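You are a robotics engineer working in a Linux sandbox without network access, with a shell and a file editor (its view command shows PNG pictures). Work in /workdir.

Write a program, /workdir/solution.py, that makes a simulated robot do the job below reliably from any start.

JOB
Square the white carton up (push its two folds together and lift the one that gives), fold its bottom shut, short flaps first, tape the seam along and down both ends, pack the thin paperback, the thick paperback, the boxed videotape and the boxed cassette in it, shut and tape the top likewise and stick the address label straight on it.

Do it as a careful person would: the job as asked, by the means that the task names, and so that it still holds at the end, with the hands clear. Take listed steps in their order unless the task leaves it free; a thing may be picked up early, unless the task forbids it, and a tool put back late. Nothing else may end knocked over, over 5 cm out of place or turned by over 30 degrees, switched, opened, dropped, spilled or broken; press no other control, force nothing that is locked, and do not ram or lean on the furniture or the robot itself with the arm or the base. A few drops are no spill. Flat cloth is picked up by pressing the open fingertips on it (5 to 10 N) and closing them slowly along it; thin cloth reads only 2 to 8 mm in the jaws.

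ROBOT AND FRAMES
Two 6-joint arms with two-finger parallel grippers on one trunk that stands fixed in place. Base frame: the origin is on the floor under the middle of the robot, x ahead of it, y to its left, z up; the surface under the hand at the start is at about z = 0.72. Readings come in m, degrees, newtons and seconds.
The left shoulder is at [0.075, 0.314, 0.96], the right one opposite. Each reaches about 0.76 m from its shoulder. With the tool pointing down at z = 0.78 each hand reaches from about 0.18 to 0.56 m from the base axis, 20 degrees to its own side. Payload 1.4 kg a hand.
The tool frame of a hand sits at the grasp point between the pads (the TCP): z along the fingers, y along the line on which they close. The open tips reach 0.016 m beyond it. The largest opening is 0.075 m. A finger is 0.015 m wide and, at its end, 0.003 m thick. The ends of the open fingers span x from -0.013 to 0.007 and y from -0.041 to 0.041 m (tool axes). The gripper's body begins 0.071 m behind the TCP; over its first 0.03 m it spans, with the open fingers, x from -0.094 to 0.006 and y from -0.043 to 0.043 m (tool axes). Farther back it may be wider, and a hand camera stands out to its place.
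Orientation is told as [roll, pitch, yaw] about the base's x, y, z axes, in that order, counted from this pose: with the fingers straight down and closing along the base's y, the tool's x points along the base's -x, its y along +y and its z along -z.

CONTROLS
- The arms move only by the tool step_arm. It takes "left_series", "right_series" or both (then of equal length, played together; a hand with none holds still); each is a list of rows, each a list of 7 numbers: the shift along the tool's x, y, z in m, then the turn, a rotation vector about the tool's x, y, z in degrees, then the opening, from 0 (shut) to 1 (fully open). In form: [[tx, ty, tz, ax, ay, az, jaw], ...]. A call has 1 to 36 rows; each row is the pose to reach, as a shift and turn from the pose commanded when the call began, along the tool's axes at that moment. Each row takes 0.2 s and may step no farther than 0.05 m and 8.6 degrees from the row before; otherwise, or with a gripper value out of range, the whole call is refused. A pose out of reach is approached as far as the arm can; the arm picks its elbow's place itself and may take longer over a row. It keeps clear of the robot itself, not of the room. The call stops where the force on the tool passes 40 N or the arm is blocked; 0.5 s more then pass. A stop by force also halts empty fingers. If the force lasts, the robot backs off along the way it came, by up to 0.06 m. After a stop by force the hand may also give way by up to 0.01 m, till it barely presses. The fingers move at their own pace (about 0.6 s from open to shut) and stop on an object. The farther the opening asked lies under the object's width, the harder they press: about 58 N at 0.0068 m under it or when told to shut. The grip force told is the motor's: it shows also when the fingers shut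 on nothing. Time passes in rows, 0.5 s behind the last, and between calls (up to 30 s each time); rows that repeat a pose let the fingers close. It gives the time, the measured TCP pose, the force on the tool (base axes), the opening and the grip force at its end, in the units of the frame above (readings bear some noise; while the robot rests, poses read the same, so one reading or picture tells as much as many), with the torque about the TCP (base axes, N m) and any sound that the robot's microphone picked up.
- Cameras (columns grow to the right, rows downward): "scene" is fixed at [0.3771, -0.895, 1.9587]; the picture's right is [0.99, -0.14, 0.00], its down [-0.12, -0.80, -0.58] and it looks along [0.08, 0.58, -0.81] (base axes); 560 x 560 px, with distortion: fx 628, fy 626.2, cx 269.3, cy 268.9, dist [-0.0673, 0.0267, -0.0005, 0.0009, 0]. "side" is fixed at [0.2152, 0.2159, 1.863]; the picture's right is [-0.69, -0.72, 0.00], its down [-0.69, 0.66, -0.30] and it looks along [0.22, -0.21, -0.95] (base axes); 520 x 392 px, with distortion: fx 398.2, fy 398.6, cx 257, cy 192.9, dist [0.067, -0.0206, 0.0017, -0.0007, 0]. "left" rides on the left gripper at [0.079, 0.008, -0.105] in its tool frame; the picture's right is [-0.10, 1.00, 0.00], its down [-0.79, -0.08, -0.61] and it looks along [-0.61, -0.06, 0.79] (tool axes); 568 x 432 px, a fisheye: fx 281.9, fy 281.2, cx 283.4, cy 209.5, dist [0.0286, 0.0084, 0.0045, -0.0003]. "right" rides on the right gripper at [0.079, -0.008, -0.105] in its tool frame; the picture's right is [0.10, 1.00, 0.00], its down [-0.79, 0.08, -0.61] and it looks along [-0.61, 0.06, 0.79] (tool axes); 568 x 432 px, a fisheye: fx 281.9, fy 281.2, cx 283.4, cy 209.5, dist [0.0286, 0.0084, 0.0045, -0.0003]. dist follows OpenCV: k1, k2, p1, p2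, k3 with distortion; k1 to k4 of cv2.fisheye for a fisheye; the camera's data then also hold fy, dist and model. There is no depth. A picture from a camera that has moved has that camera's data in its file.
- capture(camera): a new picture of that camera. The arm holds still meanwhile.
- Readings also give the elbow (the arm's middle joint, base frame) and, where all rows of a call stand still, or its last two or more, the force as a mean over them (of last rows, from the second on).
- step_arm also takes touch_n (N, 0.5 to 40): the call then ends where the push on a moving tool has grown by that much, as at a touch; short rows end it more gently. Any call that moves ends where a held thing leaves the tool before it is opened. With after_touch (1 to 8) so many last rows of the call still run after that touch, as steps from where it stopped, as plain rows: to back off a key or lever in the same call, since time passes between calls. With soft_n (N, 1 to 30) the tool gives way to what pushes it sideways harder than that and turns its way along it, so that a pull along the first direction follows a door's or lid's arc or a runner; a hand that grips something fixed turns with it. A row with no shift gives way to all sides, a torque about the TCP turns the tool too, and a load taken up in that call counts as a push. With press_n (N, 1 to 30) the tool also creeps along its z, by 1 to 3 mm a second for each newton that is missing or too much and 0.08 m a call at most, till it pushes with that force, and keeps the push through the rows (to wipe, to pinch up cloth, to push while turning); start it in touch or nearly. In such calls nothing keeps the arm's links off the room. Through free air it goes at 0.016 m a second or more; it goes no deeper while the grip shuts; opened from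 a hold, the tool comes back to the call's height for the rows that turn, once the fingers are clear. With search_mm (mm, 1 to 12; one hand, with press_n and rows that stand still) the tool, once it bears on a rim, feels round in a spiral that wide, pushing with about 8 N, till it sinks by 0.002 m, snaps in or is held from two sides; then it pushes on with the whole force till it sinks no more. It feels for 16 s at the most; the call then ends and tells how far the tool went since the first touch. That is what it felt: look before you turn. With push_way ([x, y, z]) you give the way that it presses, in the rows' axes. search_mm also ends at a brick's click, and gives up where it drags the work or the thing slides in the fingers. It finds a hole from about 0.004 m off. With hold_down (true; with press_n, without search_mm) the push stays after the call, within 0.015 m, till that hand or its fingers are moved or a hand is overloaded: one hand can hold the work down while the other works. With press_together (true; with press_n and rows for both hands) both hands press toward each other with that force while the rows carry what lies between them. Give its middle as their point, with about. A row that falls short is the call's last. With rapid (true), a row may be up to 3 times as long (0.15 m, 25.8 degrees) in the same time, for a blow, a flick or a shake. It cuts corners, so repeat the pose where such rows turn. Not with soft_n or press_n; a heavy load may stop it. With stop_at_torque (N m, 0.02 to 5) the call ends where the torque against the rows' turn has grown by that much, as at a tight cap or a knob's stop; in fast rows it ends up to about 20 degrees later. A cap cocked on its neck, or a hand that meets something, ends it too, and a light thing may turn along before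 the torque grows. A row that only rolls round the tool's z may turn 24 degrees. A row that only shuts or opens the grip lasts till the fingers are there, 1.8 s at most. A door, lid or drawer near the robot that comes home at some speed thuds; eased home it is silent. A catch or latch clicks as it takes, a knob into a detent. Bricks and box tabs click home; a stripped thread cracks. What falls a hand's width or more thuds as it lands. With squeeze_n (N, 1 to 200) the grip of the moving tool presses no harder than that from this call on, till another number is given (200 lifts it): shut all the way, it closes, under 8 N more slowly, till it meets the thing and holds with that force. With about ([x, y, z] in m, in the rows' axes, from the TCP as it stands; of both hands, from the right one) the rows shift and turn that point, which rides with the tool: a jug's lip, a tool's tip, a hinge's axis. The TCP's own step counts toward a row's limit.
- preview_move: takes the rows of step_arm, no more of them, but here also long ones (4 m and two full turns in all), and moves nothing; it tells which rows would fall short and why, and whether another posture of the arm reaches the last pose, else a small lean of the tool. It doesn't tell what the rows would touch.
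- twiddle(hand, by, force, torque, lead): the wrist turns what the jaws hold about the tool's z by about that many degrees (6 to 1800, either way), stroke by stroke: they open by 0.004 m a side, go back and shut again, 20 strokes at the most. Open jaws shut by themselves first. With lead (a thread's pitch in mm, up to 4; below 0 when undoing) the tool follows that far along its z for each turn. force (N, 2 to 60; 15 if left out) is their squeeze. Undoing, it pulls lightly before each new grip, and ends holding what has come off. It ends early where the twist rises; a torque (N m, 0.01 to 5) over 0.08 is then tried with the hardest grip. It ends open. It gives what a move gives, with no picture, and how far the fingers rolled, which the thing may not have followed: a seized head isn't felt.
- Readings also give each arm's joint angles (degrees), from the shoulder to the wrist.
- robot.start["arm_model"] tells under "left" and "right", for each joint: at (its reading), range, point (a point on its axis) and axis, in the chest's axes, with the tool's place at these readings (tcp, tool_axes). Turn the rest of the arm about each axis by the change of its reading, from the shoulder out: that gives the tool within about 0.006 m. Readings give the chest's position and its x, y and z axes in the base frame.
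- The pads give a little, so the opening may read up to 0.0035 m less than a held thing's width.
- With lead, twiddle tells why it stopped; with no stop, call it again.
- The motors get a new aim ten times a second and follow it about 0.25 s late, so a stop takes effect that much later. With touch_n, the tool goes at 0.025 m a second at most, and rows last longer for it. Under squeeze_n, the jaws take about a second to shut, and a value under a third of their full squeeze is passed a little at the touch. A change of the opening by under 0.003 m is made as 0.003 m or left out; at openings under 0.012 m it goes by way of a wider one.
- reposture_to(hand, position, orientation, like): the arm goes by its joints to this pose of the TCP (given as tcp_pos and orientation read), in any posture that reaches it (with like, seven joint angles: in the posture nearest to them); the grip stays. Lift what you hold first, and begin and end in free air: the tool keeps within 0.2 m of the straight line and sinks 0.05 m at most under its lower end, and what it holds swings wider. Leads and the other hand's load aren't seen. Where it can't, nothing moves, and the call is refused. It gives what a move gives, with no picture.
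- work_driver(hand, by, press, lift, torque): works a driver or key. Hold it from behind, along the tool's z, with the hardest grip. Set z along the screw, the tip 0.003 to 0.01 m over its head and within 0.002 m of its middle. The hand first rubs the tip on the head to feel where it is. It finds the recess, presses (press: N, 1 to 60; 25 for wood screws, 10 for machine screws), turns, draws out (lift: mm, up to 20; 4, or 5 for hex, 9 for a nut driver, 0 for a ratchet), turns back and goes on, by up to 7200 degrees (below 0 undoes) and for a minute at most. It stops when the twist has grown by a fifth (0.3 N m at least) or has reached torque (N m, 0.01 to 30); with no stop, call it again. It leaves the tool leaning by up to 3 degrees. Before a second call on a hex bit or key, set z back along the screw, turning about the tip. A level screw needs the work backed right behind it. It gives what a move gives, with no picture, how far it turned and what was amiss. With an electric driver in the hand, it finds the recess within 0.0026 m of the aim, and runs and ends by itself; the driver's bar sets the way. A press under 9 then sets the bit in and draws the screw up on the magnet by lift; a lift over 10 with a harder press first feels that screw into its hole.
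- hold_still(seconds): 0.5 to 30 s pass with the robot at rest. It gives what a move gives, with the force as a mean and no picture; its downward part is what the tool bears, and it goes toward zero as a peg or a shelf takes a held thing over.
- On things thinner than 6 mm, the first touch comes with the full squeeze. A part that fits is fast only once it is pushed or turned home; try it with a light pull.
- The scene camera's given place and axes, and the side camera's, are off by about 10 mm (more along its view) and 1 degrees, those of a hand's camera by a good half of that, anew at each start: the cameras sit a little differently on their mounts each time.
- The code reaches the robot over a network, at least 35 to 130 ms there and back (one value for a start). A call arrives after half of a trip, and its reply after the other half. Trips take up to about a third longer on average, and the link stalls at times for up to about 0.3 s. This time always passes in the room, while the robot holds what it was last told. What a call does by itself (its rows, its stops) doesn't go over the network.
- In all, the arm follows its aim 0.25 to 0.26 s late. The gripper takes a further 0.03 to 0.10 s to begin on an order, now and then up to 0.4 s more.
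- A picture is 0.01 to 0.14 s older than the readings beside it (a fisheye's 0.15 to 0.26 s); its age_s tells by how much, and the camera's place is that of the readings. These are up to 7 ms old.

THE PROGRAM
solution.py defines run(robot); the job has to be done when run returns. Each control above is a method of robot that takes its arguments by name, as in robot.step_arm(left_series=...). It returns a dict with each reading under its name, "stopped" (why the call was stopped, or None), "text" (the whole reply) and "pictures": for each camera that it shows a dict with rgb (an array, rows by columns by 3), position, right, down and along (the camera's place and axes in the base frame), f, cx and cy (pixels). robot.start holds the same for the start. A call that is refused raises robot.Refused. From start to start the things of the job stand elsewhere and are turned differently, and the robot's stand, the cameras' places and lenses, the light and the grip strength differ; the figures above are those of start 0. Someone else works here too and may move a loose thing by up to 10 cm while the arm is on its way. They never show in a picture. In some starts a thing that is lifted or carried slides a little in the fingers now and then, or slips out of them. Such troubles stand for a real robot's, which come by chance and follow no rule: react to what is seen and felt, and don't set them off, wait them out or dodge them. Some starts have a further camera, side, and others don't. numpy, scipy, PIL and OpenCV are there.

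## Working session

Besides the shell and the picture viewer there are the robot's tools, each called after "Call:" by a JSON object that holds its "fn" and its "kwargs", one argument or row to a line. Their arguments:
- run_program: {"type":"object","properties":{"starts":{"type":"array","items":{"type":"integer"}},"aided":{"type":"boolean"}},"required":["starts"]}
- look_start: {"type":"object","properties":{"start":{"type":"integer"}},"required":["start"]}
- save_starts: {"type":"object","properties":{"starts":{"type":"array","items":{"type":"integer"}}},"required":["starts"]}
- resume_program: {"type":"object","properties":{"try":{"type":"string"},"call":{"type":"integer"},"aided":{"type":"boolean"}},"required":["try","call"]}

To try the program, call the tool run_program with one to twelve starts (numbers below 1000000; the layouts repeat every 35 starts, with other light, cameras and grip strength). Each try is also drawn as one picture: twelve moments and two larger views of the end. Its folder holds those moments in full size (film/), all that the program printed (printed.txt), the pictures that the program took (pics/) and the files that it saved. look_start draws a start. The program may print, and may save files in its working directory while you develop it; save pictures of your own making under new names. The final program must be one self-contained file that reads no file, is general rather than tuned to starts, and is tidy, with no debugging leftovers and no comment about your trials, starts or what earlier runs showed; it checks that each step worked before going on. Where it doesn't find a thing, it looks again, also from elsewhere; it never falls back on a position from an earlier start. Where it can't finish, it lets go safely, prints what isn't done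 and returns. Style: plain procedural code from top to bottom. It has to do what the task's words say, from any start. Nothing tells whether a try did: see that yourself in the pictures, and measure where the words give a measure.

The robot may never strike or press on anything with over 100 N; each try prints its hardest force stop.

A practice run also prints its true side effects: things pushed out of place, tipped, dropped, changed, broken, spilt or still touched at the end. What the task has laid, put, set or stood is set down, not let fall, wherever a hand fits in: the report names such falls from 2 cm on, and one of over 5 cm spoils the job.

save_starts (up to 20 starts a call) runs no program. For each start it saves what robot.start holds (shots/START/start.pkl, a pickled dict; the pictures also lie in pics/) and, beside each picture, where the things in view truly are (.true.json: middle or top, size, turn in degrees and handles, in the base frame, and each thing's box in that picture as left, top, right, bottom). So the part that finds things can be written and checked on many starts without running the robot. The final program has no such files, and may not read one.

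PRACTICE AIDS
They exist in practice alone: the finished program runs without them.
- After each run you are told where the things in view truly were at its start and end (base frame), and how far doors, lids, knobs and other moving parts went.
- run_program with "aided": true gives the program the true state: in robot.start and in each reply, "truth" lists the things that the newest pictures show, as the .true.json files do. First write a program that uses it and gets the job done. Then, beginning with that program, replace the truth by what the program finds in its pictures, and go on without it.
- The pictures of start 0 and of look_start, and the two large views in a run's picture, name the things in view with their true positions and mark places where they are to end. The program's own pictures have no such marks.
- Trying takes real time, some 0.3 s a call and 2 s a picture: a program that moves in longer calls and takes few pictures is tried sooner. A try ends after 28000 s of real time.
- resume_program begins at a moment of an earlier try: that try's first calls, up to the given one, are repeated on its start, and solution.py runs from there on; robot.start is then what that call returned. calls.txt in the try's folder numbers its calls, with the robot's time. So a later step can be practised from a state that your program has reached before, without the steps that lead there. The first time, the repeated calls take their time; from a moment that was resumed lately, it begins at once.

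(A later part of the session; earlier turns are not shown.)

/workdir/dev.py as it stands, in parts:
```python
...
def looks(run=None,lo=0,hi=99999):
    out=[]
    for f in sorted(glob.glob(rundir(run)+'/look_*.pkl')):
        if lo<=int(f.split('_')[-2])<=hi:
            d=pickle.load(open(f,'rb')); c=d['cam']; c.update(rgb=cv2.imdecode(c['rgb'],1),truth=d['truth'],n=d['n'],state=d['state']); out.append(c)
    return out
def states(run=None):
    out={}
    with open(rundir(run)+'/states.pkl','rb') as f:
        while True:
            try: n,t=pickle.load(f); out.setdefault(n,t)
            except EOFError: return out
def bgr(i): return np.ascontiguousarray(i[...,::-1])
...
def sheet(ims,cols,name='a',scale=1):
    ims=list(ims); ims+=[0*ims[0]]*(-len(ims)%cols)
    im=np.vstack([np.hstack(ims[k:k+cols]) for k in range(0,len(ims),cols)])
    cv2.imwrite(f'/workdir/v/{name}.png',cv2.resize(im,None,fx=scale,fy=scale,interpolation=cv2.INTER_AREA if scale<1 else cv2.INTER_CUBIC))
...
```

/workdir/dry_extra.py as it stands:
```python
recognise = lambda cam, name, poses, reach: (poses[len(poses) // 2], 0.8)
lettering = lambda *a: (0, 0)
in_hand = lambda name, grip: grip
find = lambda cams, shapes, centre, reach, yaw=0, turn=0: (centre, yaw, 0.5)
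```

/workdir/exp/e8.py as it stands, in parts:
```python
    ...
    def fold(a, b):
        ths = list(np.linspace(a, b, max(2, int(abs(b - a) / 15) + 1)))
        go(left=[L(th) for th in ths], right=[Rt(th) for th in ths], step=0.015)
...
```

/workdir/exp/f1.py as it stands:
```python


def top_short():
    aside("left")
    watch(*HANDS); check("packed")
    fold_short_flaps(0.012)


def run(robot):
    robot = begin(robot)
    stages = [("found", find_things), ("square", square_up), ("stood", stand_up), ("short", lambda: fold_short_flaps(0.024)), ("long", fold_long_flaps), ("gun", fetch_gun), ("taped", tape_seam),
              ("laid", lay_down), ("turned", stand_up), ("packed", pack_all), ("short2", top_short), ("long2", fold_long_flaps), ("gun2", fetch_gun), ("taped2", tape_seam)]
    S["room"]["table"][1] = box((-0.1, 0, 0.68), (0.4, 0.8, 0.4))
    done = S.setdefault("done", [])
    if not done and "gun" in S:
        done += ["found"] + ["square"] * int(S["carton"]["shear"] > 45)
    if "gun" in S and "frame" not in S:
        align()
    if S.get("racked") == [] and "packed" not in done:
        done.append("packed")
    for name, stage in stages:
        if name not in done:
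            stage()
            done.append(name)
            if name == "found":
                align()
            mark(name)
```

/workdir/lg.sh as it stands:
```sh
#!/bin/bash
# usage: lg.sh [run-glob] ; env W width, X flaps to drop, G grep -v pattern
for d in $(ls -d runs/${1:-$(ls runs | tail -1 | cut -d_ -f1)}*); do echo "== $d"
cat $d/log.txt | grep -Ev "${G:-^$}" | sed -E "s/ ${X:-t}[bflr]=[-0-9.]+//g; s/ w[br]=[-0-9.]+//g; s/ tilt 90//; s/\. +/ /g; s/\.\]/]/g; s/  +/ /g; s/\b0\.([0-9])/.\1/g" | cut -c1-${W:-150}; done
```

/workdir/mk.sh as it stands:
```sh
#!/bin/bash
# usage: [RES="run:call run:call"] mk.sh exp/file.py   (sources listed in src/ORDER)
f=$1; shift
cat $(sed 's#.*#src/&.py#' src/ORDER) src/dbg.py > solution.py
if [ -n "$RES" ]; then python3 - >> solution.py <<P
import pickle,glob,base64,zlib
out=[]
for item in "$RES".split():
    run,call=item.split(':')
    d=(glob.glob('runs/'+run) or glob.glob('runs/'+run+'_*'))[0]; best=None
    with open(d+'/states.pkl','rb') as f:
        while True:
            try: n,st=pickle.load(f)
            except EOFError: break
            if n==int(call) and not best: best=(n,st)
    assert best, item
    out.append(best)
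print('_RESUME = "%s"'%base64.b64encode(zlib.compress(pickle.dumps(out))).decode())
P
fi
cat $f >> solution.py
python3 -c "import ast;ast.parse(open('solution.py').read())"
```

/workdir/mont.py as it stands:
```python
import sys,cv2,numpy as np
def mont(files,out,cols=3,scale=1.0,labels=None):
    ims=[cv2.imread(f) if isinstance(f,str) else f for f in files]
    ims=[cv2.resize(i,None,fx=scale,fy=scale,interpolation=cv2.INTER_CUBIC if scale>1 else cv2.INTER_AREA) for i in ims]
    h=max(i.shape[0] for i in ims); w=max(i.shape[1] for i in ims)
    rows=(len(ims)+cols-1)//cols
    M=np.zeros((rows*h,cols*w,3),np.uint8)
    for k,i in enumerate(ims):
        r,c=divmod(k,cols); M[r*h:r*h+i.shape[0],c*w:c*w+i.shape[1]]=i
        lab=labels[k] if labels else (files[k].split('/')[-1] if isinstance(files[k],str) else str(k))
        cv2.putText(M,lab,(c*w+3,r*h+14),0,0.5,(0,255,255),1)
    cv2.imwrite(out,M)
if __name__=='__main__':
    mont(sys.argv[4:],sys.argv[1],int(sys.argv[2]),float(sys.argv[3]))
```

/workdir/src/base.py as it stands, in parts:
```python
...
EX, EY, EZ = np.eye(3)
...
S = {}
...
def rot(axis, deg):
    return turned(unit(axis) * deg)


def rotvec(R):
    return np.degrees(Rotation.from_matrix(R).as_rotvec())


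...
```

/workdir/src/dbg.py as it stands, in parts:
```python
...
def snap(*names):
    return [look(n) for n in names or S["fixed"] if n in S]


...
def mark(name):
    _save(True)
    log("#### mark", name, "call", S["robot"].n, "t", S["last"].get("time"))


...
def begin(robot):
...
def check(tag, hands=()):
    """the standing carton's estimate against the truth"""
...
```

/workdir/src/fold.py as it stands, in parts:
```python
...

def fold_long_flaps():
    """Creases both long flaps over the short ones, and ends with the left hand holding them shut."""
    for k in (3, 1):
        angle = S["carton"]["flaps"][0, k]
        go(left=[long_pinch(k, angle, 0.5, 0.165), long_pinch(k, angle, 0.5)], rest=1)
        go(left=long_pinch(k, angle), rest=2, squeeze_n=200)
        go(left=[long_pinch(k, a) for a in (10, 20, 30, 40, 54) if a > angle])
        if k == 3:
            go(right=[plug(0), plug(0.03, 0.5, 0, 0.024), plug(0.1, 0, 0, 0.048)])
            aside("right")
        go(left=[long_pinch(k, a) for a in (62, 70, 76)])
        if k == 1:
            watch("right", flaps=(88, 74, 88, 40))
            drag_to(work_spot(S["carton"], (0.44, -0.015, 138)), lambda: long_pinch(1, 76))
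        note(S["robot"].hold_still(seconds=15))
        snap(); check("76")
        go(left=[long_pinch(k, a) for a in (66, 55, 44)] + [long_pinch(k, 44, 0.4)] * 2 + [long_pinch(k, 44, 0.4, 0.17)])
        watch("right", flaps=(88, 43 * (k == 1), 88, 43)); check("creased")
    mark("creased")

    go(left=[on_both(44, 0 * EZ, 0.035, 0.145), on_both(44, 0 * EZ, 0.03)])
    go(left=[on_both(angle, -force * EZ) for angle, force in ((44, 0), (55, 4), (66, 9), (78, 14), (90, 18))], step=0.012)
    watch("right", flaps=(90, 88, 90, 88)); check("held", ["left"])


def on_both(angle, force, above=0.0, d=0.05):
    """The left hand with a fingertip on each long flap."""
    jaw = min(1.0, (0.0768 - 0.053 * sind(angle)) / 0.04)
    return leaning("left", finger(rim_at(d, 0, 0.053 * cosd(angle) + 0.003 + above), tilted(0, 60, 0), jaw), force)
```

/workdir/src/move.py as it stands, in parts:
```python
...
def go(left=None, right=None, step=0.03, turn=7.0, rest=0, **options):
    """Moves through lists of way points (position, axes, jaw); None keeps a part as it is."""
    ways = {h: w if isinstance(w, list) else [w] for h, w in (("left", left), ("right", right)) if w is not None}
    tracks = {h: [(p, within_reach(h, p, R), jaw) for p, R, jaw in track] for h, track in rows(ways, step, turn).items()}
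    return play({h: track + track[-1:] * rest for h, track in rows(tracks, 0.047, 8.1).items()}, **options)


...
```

```bash
cd /workdir && W=220 ./lg.sh
```

```text
== runs/079_start9
 [packed] t=630.4 n=450 at [459 -27 784] az 128.9 sh 90 fl [-1 1 2 2] seen .90 | err [-2 -0 -2] -.8 | b-2 f1 l-0 l90 r-1
 [creased 0] t=645.9 n=459 at [458 -22 783] az 128.1 sh 90 fl [24 0 -1 3] seen .88 | err [-1 -0 -3] -.7 | b-1 f1 l24 l90 r-1
 [creased 2] t=658.6 n=467 at [457 -19 783] az 128.1 sh 91 fl [24 0 19 2] seen .89 | err [-0 -1 -3] -.7 | b-1 f1 l24 l90 r24
 [bear] t=665.6 n=471 at [458 -20 783] az 128.0 sh 92 fl [100 -1 20 1] seen .95 | err [-0 -1 -3] -.8 | b-1 f1 l94 l90 r23
 l tip [62 2 -2] err [-32 -5 56] rerr [-5 14 -1] F [-1 1 15] w .0
 [pressed] t=672.5 n=474 at [457 -19 783] az 128.3 sh 92 fl [100 -3 110 2] seen .91 | err [ 1 0 -3] -.5 | b-1 f1 l94 l90 r94
 r tip [-39 10 -9] err [ 6 -13 24] rerr [-4 -0 1] F [ 6 10 30] w .0446
 [slid] t=675.2 n=477 at [458 -20 784] az 128.3 sh 92 fl [100 -3 110 2] seen .95 | err [ 0 -1 -2] -.4 | b-1 f1 l94 l90 r93
 r tip [-7 14 -8] err [-4 -4 -1] rerr [-1 1 1] F [-2 -7 1] w .0749
 [plugged] t=679.6 n=482 at [458 -20 784] az 128.4 sh 92 fl [100 -3 110 2] seen .95 | err [ 1 -1 -2] -.4 | b-1 f1 l94 l90 r93
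 r tip [ 1 18 -7] err [-3 -3 4] rerr [-1 0 0] F [-3 -3 9] w .0749
#### mark short2 call 482 t 679.6
 [76] t=707.3 n=491 at [458 -20 784] az 128.4 sh 92 fl [100 -3 110 2] seen .95 | err [-0 -5 -4] -2.4 | b-1 f68 l88 l90 r88
 [creased] t=710.5 n=495 at [453 -21 783] az 128.9 sh 90 fl [88 -1 88 38] seen .87 | err [-0 -1 -3] .1 | b-1 f37 l86 l90 r85
 [76] t=736.4 n=506 at [440 -15 786] az 138.0 sh 90 fl [88 79 88 38] seen .91 | err [4 0 1] 1.2 tilt 89 | b74 f36 l89 l90 r89
 [creased] t=739.5 n=510 at [442 -19 785] az 138.3 sh 90 fl [88 42 88 39] seen .92 | err [-2 0 0] -.5 | b38 f36 l86 l90 r86
#### mark creased call 510 t 739.5
 [held] t=746.3 n=515 at [482 -49 785] az 133.5 sh 90 fl [90 90 90 85] seen .73 | err [-1 0 -0] -.3 | b40 f40 l86 l90 r86
 l tip [157 24 -58] err [-2 5 0] rerr [ 2 1 -0] F [1 0 2] w .0436
#### mark long2 call 515 t 746.3
 find gun [ .321 -.392] 50.1 .31
 G taken n 522 handle [ 321 -391 757] 50.0 0 w .0218 grip [40 0 -5] true [40 -0 -5] rot [-0 -.2 -.9] err [-8 4 -2] q [-21 26 133 22 88 110]
 G lifted n 527 handle [ 313 -391 854] 50.0 1 w .0218 grip [40 0 -5] true [40 -0 -6] rot [ 0 -.4 .2] err [-8 1 -5] q [-20 9 127 44 89 110]
#### mark gun2 call 527 t 759.7
 R 530 [-145 -55 -64 0 0] is [-139 5 -39] [-130 9 -43] beta -70 trim [-4 -3 -8] carton [ 1 -0 0] -47.0
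 R 532 [-126 -55 -64 4 0] is [-133 -6 -61] [-134 -9 -56] beta -65 trim [-4 1 -4] carton [-11 -6 1] -49.0
 R 534 [-126 -25 -64 4 0] is [-135 -5 -39] [-134 -9 -30] beta -64 trim [-4 4 4] carton [-11 -6 1] -49.0
 R 536 [-126 3 -62 4 0] is [-113 15 10] [-112 9 17] beta -66 trim [-4 -4 -1] carton [-12 -6 1] -49.0
 R 538 [-108 30 0 0 0] is [-107 -4 26] [-110 -7 31] beta -1 trim [-5 -1 3] carton [-12 -6 1] -49.0
 R 540 [-108 16 0 0 -4] is [-103 9 7] [-104 3 13] beta -1 trim [-9 -8 3] carton [-12 -6 1] -49.0
 R 542 [-70 16 3 0 -4] is [-74 -1 7] [-76 -6 12] beta 2 trim [-6 -7 3] carton [-12 -6 1] -49.0
 R 544 [-30 16 3 0 -4] is [-27 5 1] [-27 2 6] beta 2 trim [ -8 -10 3] carton [-12 -6 1] -49.0
 R 546 [15 16 3 0 -4] is [12 4 1] [13 0 5] beta 2 trim [ -6 -13 3] carton [-12 -6 1] -49.0
 side hold [ .0797 141.6257 59.454 -40.9137] .0334
 [hold] t=794.3 n=551 at [503 -43 784] az 124.4 sh 85 fl [90 90 90 90] seen .92 | err [ 1 11 -1] 6.6 | b30 f81 l89 l90 r89
 l tip [ 99 -10 2] err [-15 24 32] rerr [ 9 8 -4] F [ 2 6 17] w .0
#### mark hold call 551 t 794.3
 R 553 [60 16 12 0 -4] is [48 7 0] [47 14 8] beta 13 trim [ 2 -18 3] carton [ -1 -11 1] -63.0
 R 555 [110 16 20 0 -4] is [90 2 6] [91 14 11] beta 23 trim [ 10 -19 3] carton [ -1 -11 1] -63.0
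```

View /workdir/runs/079_start9/film.png

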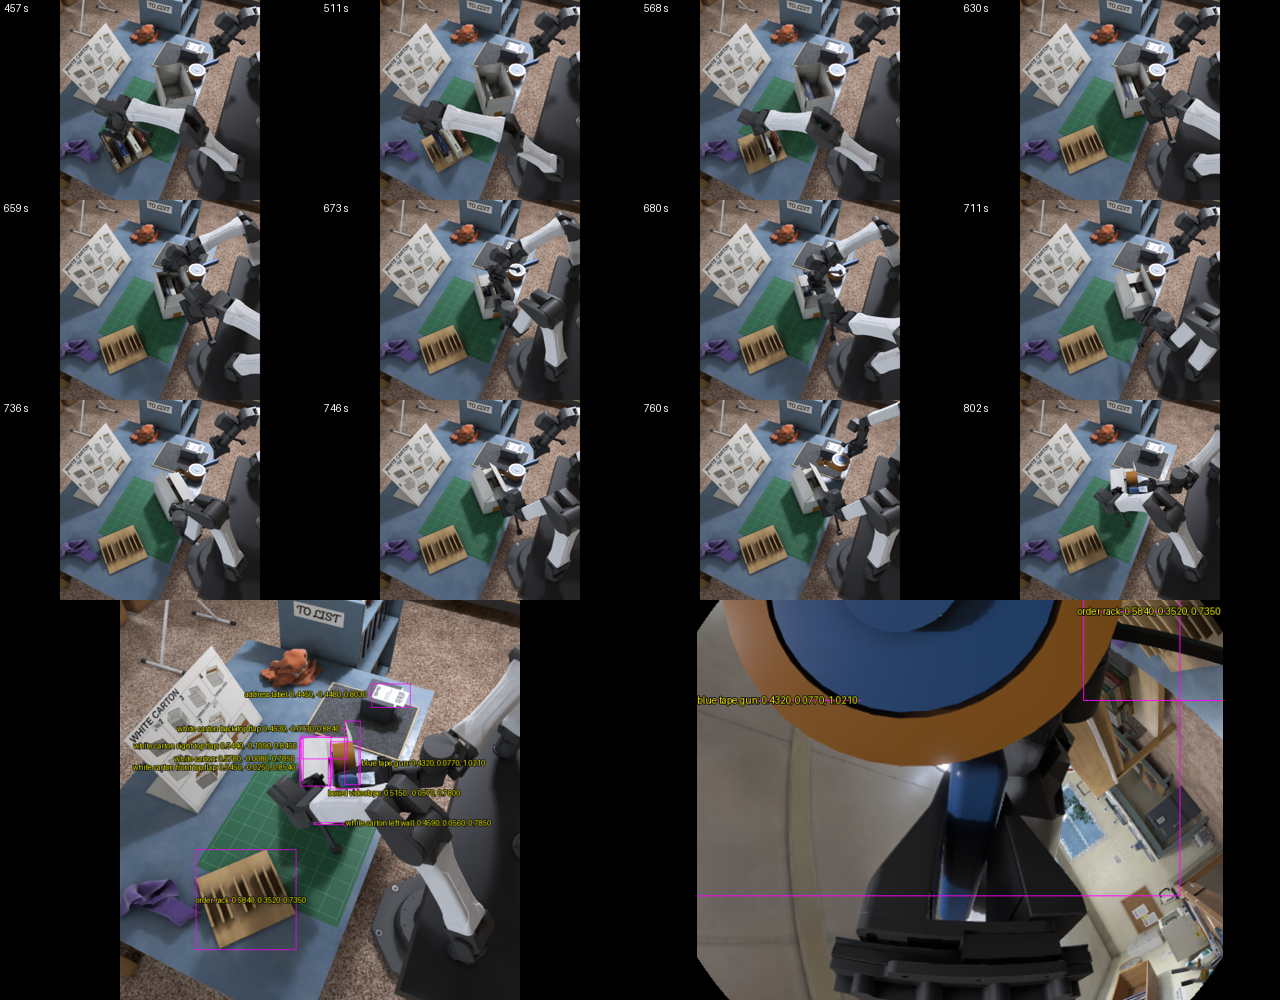

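```bash
cd /workdir && cat > /tmp/a.py <<'E'
exec(open('dev.py').read())
st=states('079')
for n in range(503,517):
    if n in st:
        s=st[n]; l=s['last']; h=s['left']
        print(n,l['time'],l['stopped'],'| aim',h['aim'][0],'p',h['p'],'q',np.round(h['q']),'F',h['force'], h['width'])
print(st[512]['last']['text'][:900])
print(st[511]['last']['text'][:900])
print(S['left']['range'])
E
python3 /tmp/a.py; sed -n 508,514p runs/079_start9/calls.txt | cut -c1-200
```

```text
503 720.8 None | aim [0.3569 0.0367 0.8657] p [0.3525 0.0354 0.8619] q [ 20.  41. 147. -84.  39.  67.] F [ 2.4 -1.2 -0.8] 0.0026
504 736.4 None | aim [0.3569 0.0367 0.8657] p [0.3517 0.0354 0.8621] q [ 20.  41. 147. -84.  40.  67.] F [ 0.7 -0.6  0.1] 0.0026
505 736.4 None | aim [0.3569 0.0367 0.8657] p [0.3517 0.0354 0.8621] q [ 20.  41. 147. -84.  40.  67.] F [ 0.7 -0.6  0.1] 0.0026
506 736.4 None | aim [0.3569 0.0367 0.8657] p [0.3517 0.0354 0.8621] q [ 20.  41. 147. -84.  40.  67.] F [ 0.7 -0.6  0.1] 0.0026
507 739.5 None | aim [0.2903 0.0733 0.8939] p [0.2895 0.0726 0.8868] q [ 24.  -0. 166. -49.  55.  35.] F [ 1.2 -2.1 -2.5] 0.0297
508 739.5 None | aim [0.2903 0.0733 0.8939] p [0.2895 0.0726 0.8868] q [ 24.  -0. 166. -49.  55.  35.] F [ 1.2 -2.1 -2.5] 0.0297
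509 739.5 None | aim [0.2903 0.0733 0.8939] p [0.2895 0.0726 0.8868] q [ 24.  -0. 166. -49.  55.  35.] F [ 1.2 -2.1 -2.5] 0.0297
510 739.5 None | aim [0.2903 0.0733 0.8939] p [0.2895 0.0726 0.8868] q [ 24.  -0. 166. -49.  55.  35.] F [ 1.2 -2.1 -2.5] 0.0297
511 742.7 None | aim [0.3951 0.0229 0.9284] p [0.3877 0.0312 0.9175] q [ 39.   4. 135. -15.  87.   0.] F [-4.7  6.5  3.5] 0.0749
512 746.3 None | aim [0.3509 0.0601 0.8024] p [0.3488 0.0558 0.8024] q [ 39.  18. 142. -22.  86.   1.] F [-0.6  0.6  2.3] 0.0436
513 746.3 None | aim [0.3509 0.0601 0.8024] p [0.3488 0.0558 0.8024] q [ 39.  18. 142. -22.  86.   1.] F [-0.6  0.6  2.3] 0.0436
514 746.3 None | aim [0.3509 0.0601 0.8024] p [0.3488 0.0558 0.8024] q [ 39.  18. 142. -22.  86.   1.] F [-0.6  0.6  2.3] 0.0436
515 746.3 None | aim [0.3509 0.0601 0.8024] p [0.3488 0.0558 0.8024] q [ 39.  18. 142. -22.  86.   1.] F [-0.6  0.6  2.3] 0.0436
516 752.7 None | aim [0.3509 0.0601 0.8024] p [0.3493 0.0559 0.8021] q [ 39.  18. 142. -22.  86.   1.] F [-1.2  0.6  1.3] 0.0436
time: 746.3
left_tcp_pos: [0.3463, 0.0452, 0.8061]
left_orientation: [-4.5, -44.6, -38.9]
left_wrist_force: [-0.6, 0.6, 2.3]
left_wrist_torque: [-0.08, -0.01, 0.0]
left_width: 0.0436
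left_grasp_force: 0.2
left_joint angles: [39.9, 17.2, 0.0, 140.7, -22.5, 86.2, 0.8]
left_elbow: [0.1349, 0.237, 1.212]
right_tcp_pos: [0.292, -0.2083, 0.9937]
right_orientation: [0.7, -25.3, 36.3]
right_wrist_force: [-0.7, 0.1, -0.4]
right_wrist_torque: [0.01, 0.01, -0.04]
right_width: 0.0
right_grasp_force: 20.2
right_joint angles: [19.0, -18.1, 0.0, 117.4, 56.5, 82.0, -15.8]
right_elbow: [0.001, -0.3199, 1.2109]
left joints allow a turn about the tool's z of: [120.0, -120.0]
chest position: [0.0002, 0.0, 0.9601]
chest axes: [[1.0, 0.0, 0.0], [0.0, 1.0, 0.0], [0.0, 0.0, 1.0]]
time: 742.7
left_tcp_pos: [0.3867, 0.0192, 0.926]
left_orientation: [-4.2, -58.9, -38.3]
left_wrist_force: [-4.7, 6.5, 3.5]
left_wrist_torque: [0.17, 0.03, 0.16]
left_width: 0.0749
left_grasp_force: 0.0
left_joint angles: [39.3, 3.3, 0.0, 133.1, -15.3, 86.7, 0.6]
left_elbow: [0.087, 0.278, 1.2238]
right_tcp_pos: [0.2919, -0.2083, 0.9937]
right_orientation: [0.7, -25.3, 36.3]
right_wrist_force: [0.1, 0.0, 0.7]
right_wrist_torque: [0.0, 0.02, -0.09]
right_width: 0.0
right_grasp_force: 19.8
right_joint angles: [19.0, -18.1, 0.0, 117.4, 56.5, 82.0, -15.8]
right_elbow: [0.001, -0.3199, 1.2109]
left joints allow a turn about the tool's z of: [120.0, -120.0]
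chest position: [0.0001, 0.0001, 0.9601]
chest axes: [[1.0, 0.0, 0.0001], [0.0, 1.0, -0.0001], [-0.0001, 0.0001, 1.0]]
[[-148.  173.]
 [ -88.  118.]
 [   2.  175.]
 [ -88.   88.]
 [   2.  178.]
 [-118.  118.]]
508 739.6 s capture
509 739.7 s capture
510 739.8 s capture
511 742.7 s step_arm
512 746.3 s step_arm
513 746.4 s capture
514 746.5 s capture
```

```bash
cd /workdir && cat > exp/t1.py <<'E'


def run(robot):
    robot = begin(robot)
    go(left=[on_both(44, 0 * EZ, 0.05, 0.145)], rest=1); snap("side", "right"); check("a", ["left"])
    go(left=[on_both(44, 0 * EZ, 0.05)], rest=1); snap("side", "right"); check("b", ["left"])
    go(left=[on_both(44, 0 * EZ, 0.01)], rest=1); snap("side", "right"); check("c", ["left"])
    for angle, force in ((44, 0), (55, 4), (66, 9), (78, 14), (90, 18)):
        go(left=on_both(angle, -force * EZ), step=0.012); snap("side", "right"); check(str(angle), ["left"])
E
RES="079_start9:510" ./mk.sh exp/t1.py && python3 dry.py
```

```text
dry 0: calls 8 pictures 16 sim 749s cpu 0s done ['found', 'square', 'stood', 'short', 'long', 'gun', 'taped', 'laid', 'turned', 'packed', 'short2']
```

Call:
{"fn": "resume_program", "kwargs": {
  "try": "079_start9",
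  "call": 510,
  "aided": true
}}

```text
start 9: the program ran to its end; ended at 752 s after 24 calls; force stops 0; side effects: post carton back top is still touched; post carton front top is still touched; picture: runs/080_start9/film.png
truly, at the start (base frame, m): white carton middle [0.495, 0.045, 0.722], turned -90.0 degrees; thin paperback middle [0.639, 0.417, 0.782], turned -132.0 degrees; white carton inside top [0.437, 0.045, 0.798], turned -90.0 degrees; thick paperback middle [0.601, 0.375, 0.783], turned -132.0 degrees; boxed videotape middle [0.561, 0.331, 0.78], turned -132.0 degrees; boxed cassette middle [0.525, 0.292, 0.763], turned -132.0 degrees; address label middle [0.445, -0.448, 0.803], turned -90.0 degrees; white carton back bottom flap middle [0.393, -0.105, 0.731], turned to 0.0 degrees (shut 90.0, open 0.0); white carton front bottom flap middle [0.393, 0.045, 0.722], turned to 0.0 degrees (shut 90.0, open 0.0); white carton left bottom flap middle [0.397, 0.08, 0.728], turned to 0.0 degrees (shut 90.0, open 0.0); white carton back wall middle [0.494, -0.105, 0.731], turned to 178.0 degrees (shut 90.0, open 0.0); white carton left wall middle [0.495, 0.08, 0.728], turned to 2.0 degrees (shut 90.0, open 0.0); white carton back top flap middle [0.596, -0.105, 0.731], turned to 0.0 degrees (shut 90.0, open 0.0); white carton front top flap middle [0.596, 0.045, 0.722], turned to 0.0 degrees (shut 90.0, open 0.0); white carton left top flap middle [0.592, 0.08, 0.728], turned to 0.0 degrees (shut 90.0, open 0.0); blue tape gun middle [0.508, -0.306, 0.757], turned 2.0 degrees
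truly, at the end (base frame, m): white carton middle [0.491, 0.032, 0.785], turned -42.0 degrees; thin paperback middle [0.491, 0.0, 0.781], turned -54.0 degrees; white carton inside top [0.44, -0.025, 0.728], turned -42.0 degrees; thick paperback middle [0.47, -0.015, 0.782], turned -57.0 degrees; boxed videotape middle [0.449, -0.037, 0.78], turned -58.0 degrees; boxed cassette middle [0.437, -0.11, 0.762], turned -45.0 degrees; address label middle [0.445, -0.448, 0.803], turned -90.0 degrees; white carton left top flap middle [0.385, 0.024, 0.844], turned to 90.0 degrees (shut 90.0, open 0.0); white carton back top flap middle [0.414, -0.054, 0.848], turned to 90.0 degrees (shut 90.0, open 0.0); white carton front top flap middle [0.466, 0.003, 0.848], turned to 90.3 degrees (shut 90.0, open 0.0); white carton left wall middle [0.357, 0.05, 0.785], turned to 89.9 degrees (shut 90.0, open 0.0); white carton back wall middle [0.388, -0.082, 0.785], turned to 90.1 degrees (shut 90.0, open 0.0); white carton right top flap middle [0.494, -0.075, 0.844], turned to 90.0 degrees (shut 90.0, open 0.0); white carton left bottom flap middle [0.385, 0.024, 0.725], turned to 89.7 degrees (shut 90.0, open 0.0); white carton back bottom flap middle [0.414, -0.054, 0.722], turned to 90.0 degrees (shut 90.0, open 0.0); white carton right wall middle [0.522, -0.101, 0.785], turned to 89.9 degrees (shut 90.0, open 0.0)
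truly, parts that move: white carton back bottom flap turns from 90 (shut) to 0 (open) degrees: 0 at the start, 0 to 90 on the way, 90 at the end; white carton front bottom flap turns from 90 (shut) to 0 (open) degrees: 0 at the start, 0 to 0 on the way, 0 at the end; white carton left bottom flap turns from 90 (shut) to 0 (open) degrees: 0 at the start, 0 to 89.7 on the way, 89.7 at the end; white carton back wall turns from 90 (shut) to 0 (open) degrees: 178 at the start, 90.1 to 178 on the way, 90.1 at the end; white carton left wall turns from 90 (shut) to 0 (open) degrees: 2 at the start, 2 to 89.9 on the way, 89.9 at the end; white carton back top flap turns from 90 (shut) to 0 (open) degrees: 0 at the start, -1.5 to 90 on the way, 90 at the end; white carton front top flap turns from 90 (shut) to 0 (open) degrees: 0 at the start, 0 to 90.3 on the way, 90.3 at the end; white carton left top flap turns from 90 (shut) to 0 (open) degrees: 0 at the start, -0.6 to 94.1 on the way, 90 at the end
```

```bash
cd /workdir && W=220 ./lg.sh; rm -f v/a.png; python3 - <<'E'
exec(open('dev.py').read())
L=[c for c in looks() if c['name']=='right']
sheet([bgr(c['rgb'])[60:330,100:470] for c in L],4,scale=0.9)
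E
```

```text
== runs/080_start9
 [a] t=742.0 n=513 at [442 -19 785] az 138.3 sh 90 fl [88 42 88 39] seen .92 | err [-2 0 0] -.5 | b38 f36 l86 l90 r86
 l tip [144 2 88] err [-1 2 -3] rerr [ 2 -0 -0] F [-1 -0 -3] w .0749
 [b] t=743.8 n=516 at [442 -19 785] az 138.3 sh 90 fl [88 42 88 39] seen .92 | err [-2 0 0] -.5 | b38 f36 l86 l90 r86
 l tip [53 1 83] err [ 3 1 -8] rerr [ 1 -1 -0] F [ 6 -1 1] w .0749
 [c] t=745.1 n=519 at [442 -19 785] az 138.3 sh 90 fl [88 42 88 39] seen .92 | err [-2 0 0] -.5 | b40 f43 l86 l90 r86
 l tip [51 2 50] err [ 1 1 -1] rerr [ 1 -1 -0] F [ 2 -0 4] w .0749
 [44] t=746.0 n=522 at [442 -19 785] az 138.3 sh 90 fl [88 42 88 39] seen .92 | err [-2 0 0] -.5 | b44 f46 l87 l90 r86
 l tip [48 -0 45] err [-2 -0 4] rerr [1 1 0] F [ 2 -0 6] w .0749
 [55] t=747.4 n=525 at [442 -19 785] az 138.3 sh 90 fl [88 42 88 39] seen .92 | err [-2 0 0] -.5 | b54 f55 l87 l90 r87
 l tip [47 0 37] err [-14 0 18] rerr [ 0 5 -0] F [ 1 -1 7] w .0627
 [66] t=748.7 n=528 at [442 -19 785] az 138.3 sh 90 fl [88 42 88 39] seen .92 | err [-2 0 0] -.5 | b67 f68 l88 l90 r88
 l tip [46 0 26] err [-31 -1 33] rerr [ 0 9 -0] F [ 0 1 10] w .0535
 [78] t=750.1 n=531 at [442 -19 785] az 138.3 sh 90 fl [88 42 88 39] seen .92 | err [-2 0 0] -.5 | b89 f90 l90 l90 r90
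 l tip [54 2 6] err [-39 1 39] rerr [ 0 12 -0] F [ 1 -0 13] w .0465
 [90] t=751.4 n=534 at [442 -19 785] az 138.3 sh 90 fl [88 42 88 39] seen .92 | err [-2 0 0] -.5 | b90 f90 l90 l90 r90
 l tip [49 2 2] err [-58 0 57] rerr [-0 18 -1] F [-1 0 17] w .0436
```

View /workdir/v/a.png

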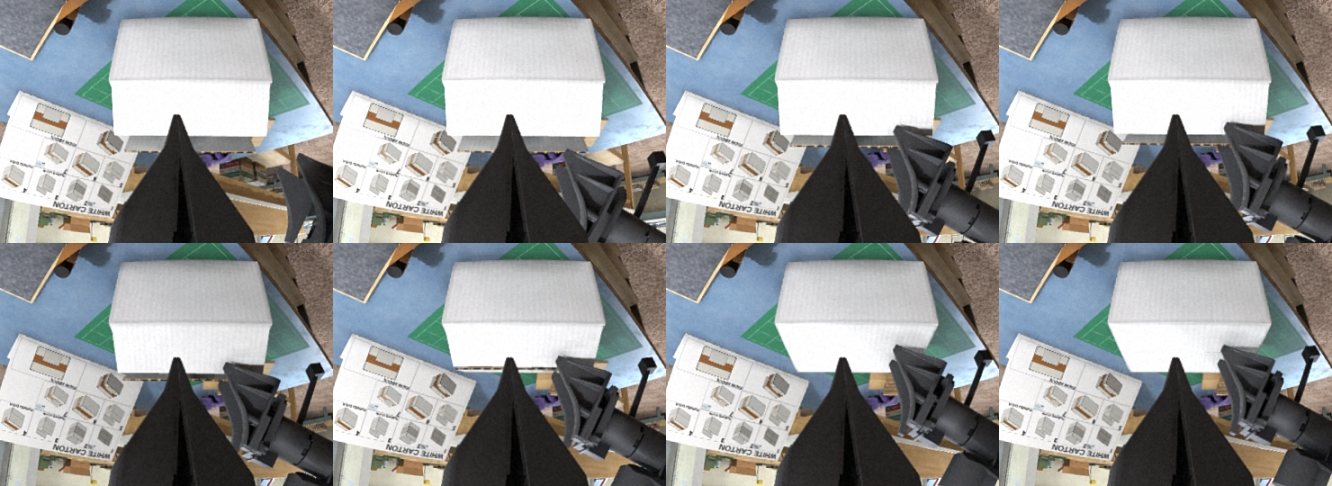

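```bash
cd /workdir && python3 - <<'E'
s=open('src/fold.py').read()
s=s.replace('''def fold_long_flaps():
    """Creases both long flaps over the short ones, and ends with the left hand holding them shut."""''','''def crease_long_flaps():
    """Bends both long flaps over the short ones till they stay aslant."""''')
s=s.replace('''    mark("creased")

    go(left=[on_both(44, 0 * EZ, 0.035, 0.145), on_both(44, 0 * EZ, 0.03)])
''','''

def hold_shut():
    go(left=[on_both(44, 0 * EZ, 0.055, 0.15), on_both(44, 0 * EZ, 0.055), on_both(44, 0 * EZ, 0.015)])
''')
open('src/fold.py','w').write(s)
s=open('exp/f1.py').read()
s=s.replace('("long", fold_long_flaps)','("long", crease_long_flaps), ("held", hold_shut)').replace('("long2", fold_long_flaps)','("long2", crease_long_flaps), ("held2", hold_shut)')
s=s.replace('''    for name, stage in stages:
        if name not in done:''','''    if S["robot"].n == 510 and "long2" not in done:
        done.append("long2")
    last = max([-1] + [k for k, (name, _) in enumerate(stages) if name in done])
    for name, stage in stages[last + 1:]:
        if name not in done:''')
open('exp/f1.py','w').write(s)
E
RES="079_start9:510" ./mk.sh exp/f1.py && python3 dry.py
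```

```text
   take_gun:1358<fetch_gun:1397 r room 6 gun -0
   take_gun:1360<fetch_gun:1397 r room 6 gun -12
   tape_seam:1459 r room 1 board 17
   lay_gun:1375<tape_seam:1486 r room 6 board -2
dry 0: calls 33 pictures 18 sim 829s cpu 1s done ['found', 'square', 'stood', 'short', 'long', 'gun', 'taped', 'laid', 'turned', 'packed', 'short2', 'long2', 'held2', 'gun2', 'taped2']
```

Call:
{"fn": "resume_program", "kwargs": {
  "try": "079_start9",
  "call": 510,
  "aided": true
}}

```text
start 9: the program ran to its end; ended at 842 s after 70 calls; force stops 2, the hardest at 56 N; side effects: none; picture: runs/081_start9/film.png
truly, at the start (base frame, m): white carton middle [0.495, 0.045, 0.722], turned -90.0 degrees; thin paperback middle [0.639, 0.417, 0.782], turned -132.0 degrees; white carton inside top [0.437, 0.045, 0.798], turned -90.0 degrees; thick paperback middle [0.601, 0.375, 0.783], turned -132.0 degrees; boxed videotape middle [0.561, 0.331, 0.78], turned -132.0 degrees; boxed cassette middle [0.525, 0.292, 0.763], turned -132.0 degrees; address label middle [0.445, -0.448, 0.803], turned -90.0 degrees; white carton back bottom flap middle [0.393, -0.105, 0.731], turned to 0.0 degrees (shut 90.0, open 0.0); white carton front bottom flap middle [0.393, 0.045, 0.722], turned to 0.0 degrees (shut 90.0, open 0.0); white carton left bottom flap middle [0.397, 0.08, 0.728], turned to 0.0 degrees (shut 90.0, open 0.0); white carton back wall middle [0.494, -0.105, 0.731], turned to 178.0 degrees (shut 90.0, open 0.0); white carton left wall middle [0.495, 0.08, 0.728], turned to 2.0 degrees (shut 90.0, open 0.0); white carton back top flap middle [0.596, -0.105, 0.731], turned to 0.0 degrees (shut 90.0, open 0.0); white carton front top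 flap middle [0.596, 0.045, 0.722], turned to 0.0 degrees (shut 90.0, open 0.0); white carton left top flap middle [0.592, 0.08, 0.728], turned to 0.0 degrees (shut 90.0, open 0.0); blue tape gun middle [0.508, -0.306, 0.757], turned 2.0 degrees
truly, at the end (base frame, m): white carton middle [0.492, 0.031, 0.785], turned -42.0 degrees; address label middle [0.445, -0.448, 0.803], turned -90.0 degrees; white carton back top flap middle [0.414, -0.054, 0.848], turned to 90.1 degrees (shut 90.0, open 0.0); white carton left top flap middle [0.385, 0.024, 0.844], turned to 90.0 degrees (shut 90.0, open 0.0); white carton left wall middle [0.357, 0.049, 0.785], turned to 89.9 degrees (shut 90.0, open 0.0); white carton back wall middle [0.388, -0.083, 0.785], turned to 90.1 degrees (shut 90.0, open 0.0); blue tape gun middle [0.356, -0.31, 0.757], turned 48.0 degrees; white carton right top flap middle [0.494, -0.076, 0.844], turned to 90.0 degrees (shut 90.0, open 0.0); white carton front top flap middle [0.466, 0.003, 0.848], turned to 90.3 degrees (shut 90.0, open 0.0); white carton right wall middle [0.522, -0.101, 0.785], turned to 89.9 degrees (shut 90.0, open 0.0); label feeder middle [0.471, -0.448, 0.765], turned -90.0 degrees; taping board middle [0.51, -0.38, 0.724], turned -90.0 degrees; order rack middle [0.584, 0.352, 0.735], turned -131.0 degrees
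truly, parts that move: white carton back bottom flap turns from 90 (shut) to 0 (open) degrees: 0 at the start, 0 to 90 on the way, 90 at the end; white carton front bottom flap turns from 90 (shut) to 0 (open) degrees: 0 at the start, 0 to 0 on the way, 0 at the end; white carton left bottom flap turns from 90 (shut) to 0 (open) degrees: 0 at the start, 0 to 89.7 on the way, 89.7 at the end; white carton back wall turns from 90 (shut) to 0 (open) degrees: 178 at the start, 90.1 to 178 on the way, 90.1 at the end; white carton left wall turns from 90 (shut) to 0 (open) degrees: 2 at the start, 2 to 89.9 on the way, 89.9 at the end; white carton back top flap turns from 90 (shut) to 0 (open) degrees: 0 at the start, 0 to 90.3 on the way, 90.1 at the end; white carton front top flap turns from 90 (shut) to 0 (open) degrees: 0 at the start, 0 to 90.3 on the way, 90.3 at the end; white carton left top flap turns from 90 (shut) to 0 (open) degrees: 0 at the start, 0 to 90 on the way, 90 at the end
```

```bash
cd /workdir && W=220 ./lg.sh
```

```text
== runs/081_start9
 [held] t=746.4 n=515 at [441 -19 784] az 138.5 sh 90 fl [90 89 90 89] seen .96 | err [-0 0 -1] -.3 | b90 f90 l90 l90 r90
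 l tip [47 1 3] err [-59 0 57] rerr [-0 18 -1] F [-1 -0 18] w .0442
#### mark held2 call 515 t 746.4
 find gun [ .321 -.392] 49.8 .31
 !! call 520 step_arm stopped in row 7 (right hand): the force on the tool passed its limit at 47 N (the readings are from after the stop); the commanded pose is now the me
 !! call 521 step_arm stopped in row 3 (right hand): the force on the tool passed its limit at 56 N (the readings are from after the stop); the commanded pose is now the me
 G taken n 523 handle [ 317 -388 757] 49.0 3 w .0218 grip [39 0 0] true [39 -2 0] rot [-0 .5 .2] err [-2 1 2] q [-21 27 130 27 87 110]
 G lifted n 528 handle [ 319 -389 856] 49.0 1 w .0218 grip [39 0 0] true [38 -2 -0] rot [-0 .3 .2] err [-1 0 -1] q [-21 9 125 46 88 110]
#### mark gun2 call 528 t 761.0
 R 531 [-145 -55 -64 0 0] is [-137 7 -54] [-135 4 -47] beta -68 trim [-6 -5 -1] carton [-0 1 1] -42.0
 ~~ call 532 ['heard: rip']
 R 533 [-126 -55 -64 4 0] is [-128 -3 -56] [-127 -2 -51] beta -66 trim [-6 -2 -0] carton [ 0 -0 1] -42.0
 ~~ call 534 ['heard: rip']
 R 535 [-126 -25 -64 4 0] is [-128 -5 -28] [-126 -4 -22] beta -66 trim [-6 1 2] carton [ 0 -0 1] -42.0
 ~~ call 536 ['heard: rip']
 R 537 [-126 3 -62 4 0] is [-114 11 13] [-112 11 16] beta -67 trim [-6 -6 -6] carton [ 0 -0 1] -42.0
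 R 539 [-108 30 0 0 0] is [-109 -8 28] [-108 -8 29] beta -2 trim [-5 -1 -4] carton [ 0 -0 1] -42.0
 ~~ call 540 ['heard: rip']
 R 541 [-108 16 0 0 -4] is [-108 -2 15] [-103 -2 15] beta -2 trim [-5 0 -4] carton [ 0 -0 1] -42.0
 ~~ call 542 ['heard: rip']
 R 543 [-70 16 3 0 -4] is [-77 -5 15] [-74 -2 15] beta 2 trim [ 0 3 -4] carton [ 0 -0 1] -42.0
 ~~ call 544 ['heard: rip']
 R 545 [-30 16 3 0 -4] is [-34 0 16] [-33 3 15] beta 3 trim [ 3 3 -4] carton [ 0 -0 1] -42.0
 ~~ call 546 ['heard: rip']
 R 547 [15 16 3 0 -4] is [13 1 15] [16 2 15] beta 2 trim [ 4 3 -4] carton [ 0 -0 1] -42.0
 side hold [ .0701 149.3836 57.4776 -49.4349] .0343
 [hold] t=795.4 n=552 at [442 -20 784] az 138.5 sh 91 fl [90 89 90 89] seen .78 | err [-1 0 -1] -.3 | b90 f90 l90 l90 r90
 l tip [ 78 -58 5] err [-14 12 34] rerr [ 6 7 -3] F [ 7 -4 24] w .0
#### mark hold call 552 t 795.4
 ~~ call 553 ['heard: rip, rip']
 R 554 [60 16 12 0 -4] is [68 -1 17] [71 1 15] beta 10 trim [-2 3 -4] carton [-0 0 1] -42.0
 ~~ call 555 ['heard: rip']
 R 556 [110 16 20 0 -4] is [121 7 10] [122 10 7] beta 18 trim [-9 -2 -4] carton [-0 0 1] -42.0
 R 558 [140 -14 64 0 0] is [134 -3 -12] [130 -1 -11] beta 64 trim [-5 0 -5] carton [-0 0 1] -42.0
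 ~~ call 559 ['heard: rip']
 R 560 [126 -14 64 -4 0] is [129 -6 -14] [129 -1 -16] beta 62 trim [-5 4 -5] carton [-0 0 1] -42.0
 ~~ call 561 ['heard: rip']
 R 562 [126 -35 64 -4 0] is [129 -2 -31] [128 1 -32] beta 63 trim [-5 6 -8] carton [-1 -0 1] -42.0
 ~~ call 563 ['heard: rip']
 R 564 [126 -55 64 -4 0] is [130 -1 -53] [128 3 -55] beta 63 trim [-5 7 -9] carton [-1 -0 1] -42.0
 ~~ call 566 ['heard: snap']
 R 567 [126 -55 28 -3 0] is [133 -8 -44] [134 -1 -47] beta 26 trim [ -5 12 -16] carton [-1 -0 1] -42.0
 R 569 [-40 80 0 0 0] is [-51 11 67] [-45 14 70] beta -1 trim [ 3 4 -8] carton [-1 -0 1] -42.0
 [off] t=841.4 n=580 at [443 -19 786] az 138.1 sh 90 fl [90 88 90 90] seen .79 | err [-0 -1 1] -.6 | b90 f90 l90 l90 r90
#### mark taped2 call 580 t 841.4
```

```bash
cd /workdir && cat > /tmp/a.py <<'E'
exec(open('dev.py').read())
for run in ('079','081'):
  st=states(run)
  for n in range(516,525):
    if n in st:
        s=st[n]; l=s['last']; h=s['right']; g=s['gun']; R=rot(EZ,g[1])
        print(run,n,l['time'],(l['stopped'] or '')[:30],'| aim',np.round(1000*(h['aim'][0]-g[0]-0.037*EZ)@R),'p',np.round(1000*(h['p']-g[0]-0.037*EZ)@R),'rot',np.round(rotvec(h['R']@h['aim'][1].T)@R),'F',np.round(h['force']@R), h['width'], 'leftF', np.round(s['left']['force']), s['left']['p'])
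print(states('081')[520]['last']['text'][:600])
L=looks('081',515,530)
print([(c['name'],c['n']) for c in L])
sheet([bgr(c['rgb']) for c in L if c['name']=='right'][:2],2)
E
rm -f v/a.png; python3 /tmp/a.py
```

```text
079 516 752.7  | aim [40. -0. 96.] p [39.  8. 95.] rot [1. 0. 1.] F [1. 0. 3.] 0.0749 leftF [-1.  1.  1.] [0.3493 0.0559 0.8021]
079 517 752.7  | aim [40. -0. 96.] p [39.  8. 95.] rot [1. 0. 1.] F [1. 0. 3.] 0.0749 leftF [-1.  1.  1.] [0.3493 0.0559 0.8021]
079 518 752.7  | aim [40. -0. 96.] p [39.  8. 95.] rot [1. 0. 1.] F [1. 0. 3.] 0.0749 leftF [-1.  1.  1.] [0.3493 0.0559 0.8021]
079 519 752.7  | aim [42.  2. 96.] p [41. 10. 95.] rot [1. 0. 1.] F [1. 0. 3.] 0.0749 leftF [-1.  1.  1.] [0.3493 0.0559 0.8021]
079 520 755.5  | aim [40.  0. -2.] p [37.  9. -3.] rot [ 1.  0. -1.] F [0. 1. 2.] 0.0449 leftF [-1.  2.  1.] [0.3493 0.0559 0.8021]
079 521 756.2  | aim [42. -8. -3.] p [40.  1. -5.] rot [ 1.  0. -1.] F [-0.  3.  2.] 0.0449 leftF [-1.  1.  1.] [0.349  0.0562 0.8013]
079 522 757.6  | aim [42. -8. -3.] p [40.  1. -5.] rot [ 1.  0. -1.] F [-0.  3.  3.] 0.0218 leftF [-1.  1.  1.] [0.349  0.0562 0.8013]
079 523 757.6  | aim [42. -8. -3.] p [40.  1. -5.] rot [ 1.  0. -1.] F [-0.  3.  3.] 0.0218 leftF [-1.  1.  1.] [0.349  0.0562 0.8013]
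079 524 759.7  | aim [40. -0. 95.] p [35.  7. 90.] rot [ 1.  1. -0.] F [-0. -1. -8.] 0.0218 leftF [-1.  1.  1.] [0.3487 0.0564 0.801 ]
081 516 752.9  | aim [40. -0. 96.] p [37.  7. 95.] rot [1. 0. 0.] F [1. 1. 1.] 0.0749 leftF [ 0. -0. 18.] [0.3956 0.0204 0.8598]
081 517 752.9  | aim [40. -0. 96.] p [37.  7. 95.] rot [1. 0. 0.] F [1. 1. 1.] 0.0749 leftF [ 0. -0. 18.] [0.3956 0.0204 0.8598]
081 518 752.9  | aim [40. -0. 96.] p [37.  7. 95.] rot [1. 0. 0.] F [1. 1. 1.] 0.0749 leftF [ 0. -0. 18.] [0.3956 0.0204 0.8598]
081 519 752.9  | aim [42.  2. 96.] p [39. 10. 95.] rot [1. 0. 0.] F [1. 1. 1.] 0.0749 leftF [ 0. -0. 18.] [0.3956 0.0204 0.8598]
081 520 755.4 stopped in row 7 (right hand): | aim [37. 12. 31.] p [37. 12. 31.] rot [0. 0. 0.] F [-3.  3. 11.] 0.0446 leftF [ 1. -0.  6.] [0.3999 0.0175 0.8669]
081 521 756.4 stopped in row 3 (right hand): | aim [36. 10. 26.] p [36. 10. 26.] rot [0. 0. 0.] F [ 1. -2.  0.] 0.0449 leftF [0. 0. 2.] [0.4049 0.0137 0.8755]
081 522 757.6  | aim [40.  0. -1.] p [38.  7.  1.] rot [2. 1. 0.] F [-3.  2.  2.] 0.0449 leftF [0. 0. 2.] [0.4055 0.0132 0.8766]
081 523 759.0  | aim [40.  0. -1.] p [39.  3.  0.] rot [ 1.  0. -0.] F [-0.  1.  3.] 0.0218 leftF [-1.  0.  2.] [0.4056 0.0131 0.8776]
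081 524 759.0  | aim [40.  0. -1.] p [39.  3.  0.] rot [ 1.  0. -0.] F [-0.  1.  3.] 0.0218 leftF [-1.  0.  2.] [0.4056 0.0131 0.8776]
time: 755.4
left_tcp_pos: [0.3967, 0.0074, 0.8718]
left_orientation: [-2.4, -64.4, -40.5]
left_wrist_force: [0.6, -0.1, 5.9]
left_wrist_torque: [0.03, 0.0, 0.01]
left_width: 0.0442
left_grasp_force: 0.6
left_joint angles: [39.9, 16.0, 0.0, 139.6, -40.0, 87.0, -0.2]
left_elbow: [0.1311, 0.24, 1.2141]
right_tcp_pos: [0.325, -0.3558, 0.7859]
right_orientation: [-5.3, -1.0, -132.2]
right_wrist_force: [-4.0, -0.6, 10.9]
right_wrist_torque: [-0.27, -0.24, -0.05]
right_width: 0.0446
right_grasp_force: 0.0
right_joint angles: [-21.2, 18.2, 0.0, 132.8, 34.3, 89.1, 111.0]
right_elbow: [0.1549, -0.337, 1
[('right', 515), ('scene', 517), ('side', 518), ('right', 519), ('right', 524), ('right', 526), ('scene', 527), ('side', 528)]
```

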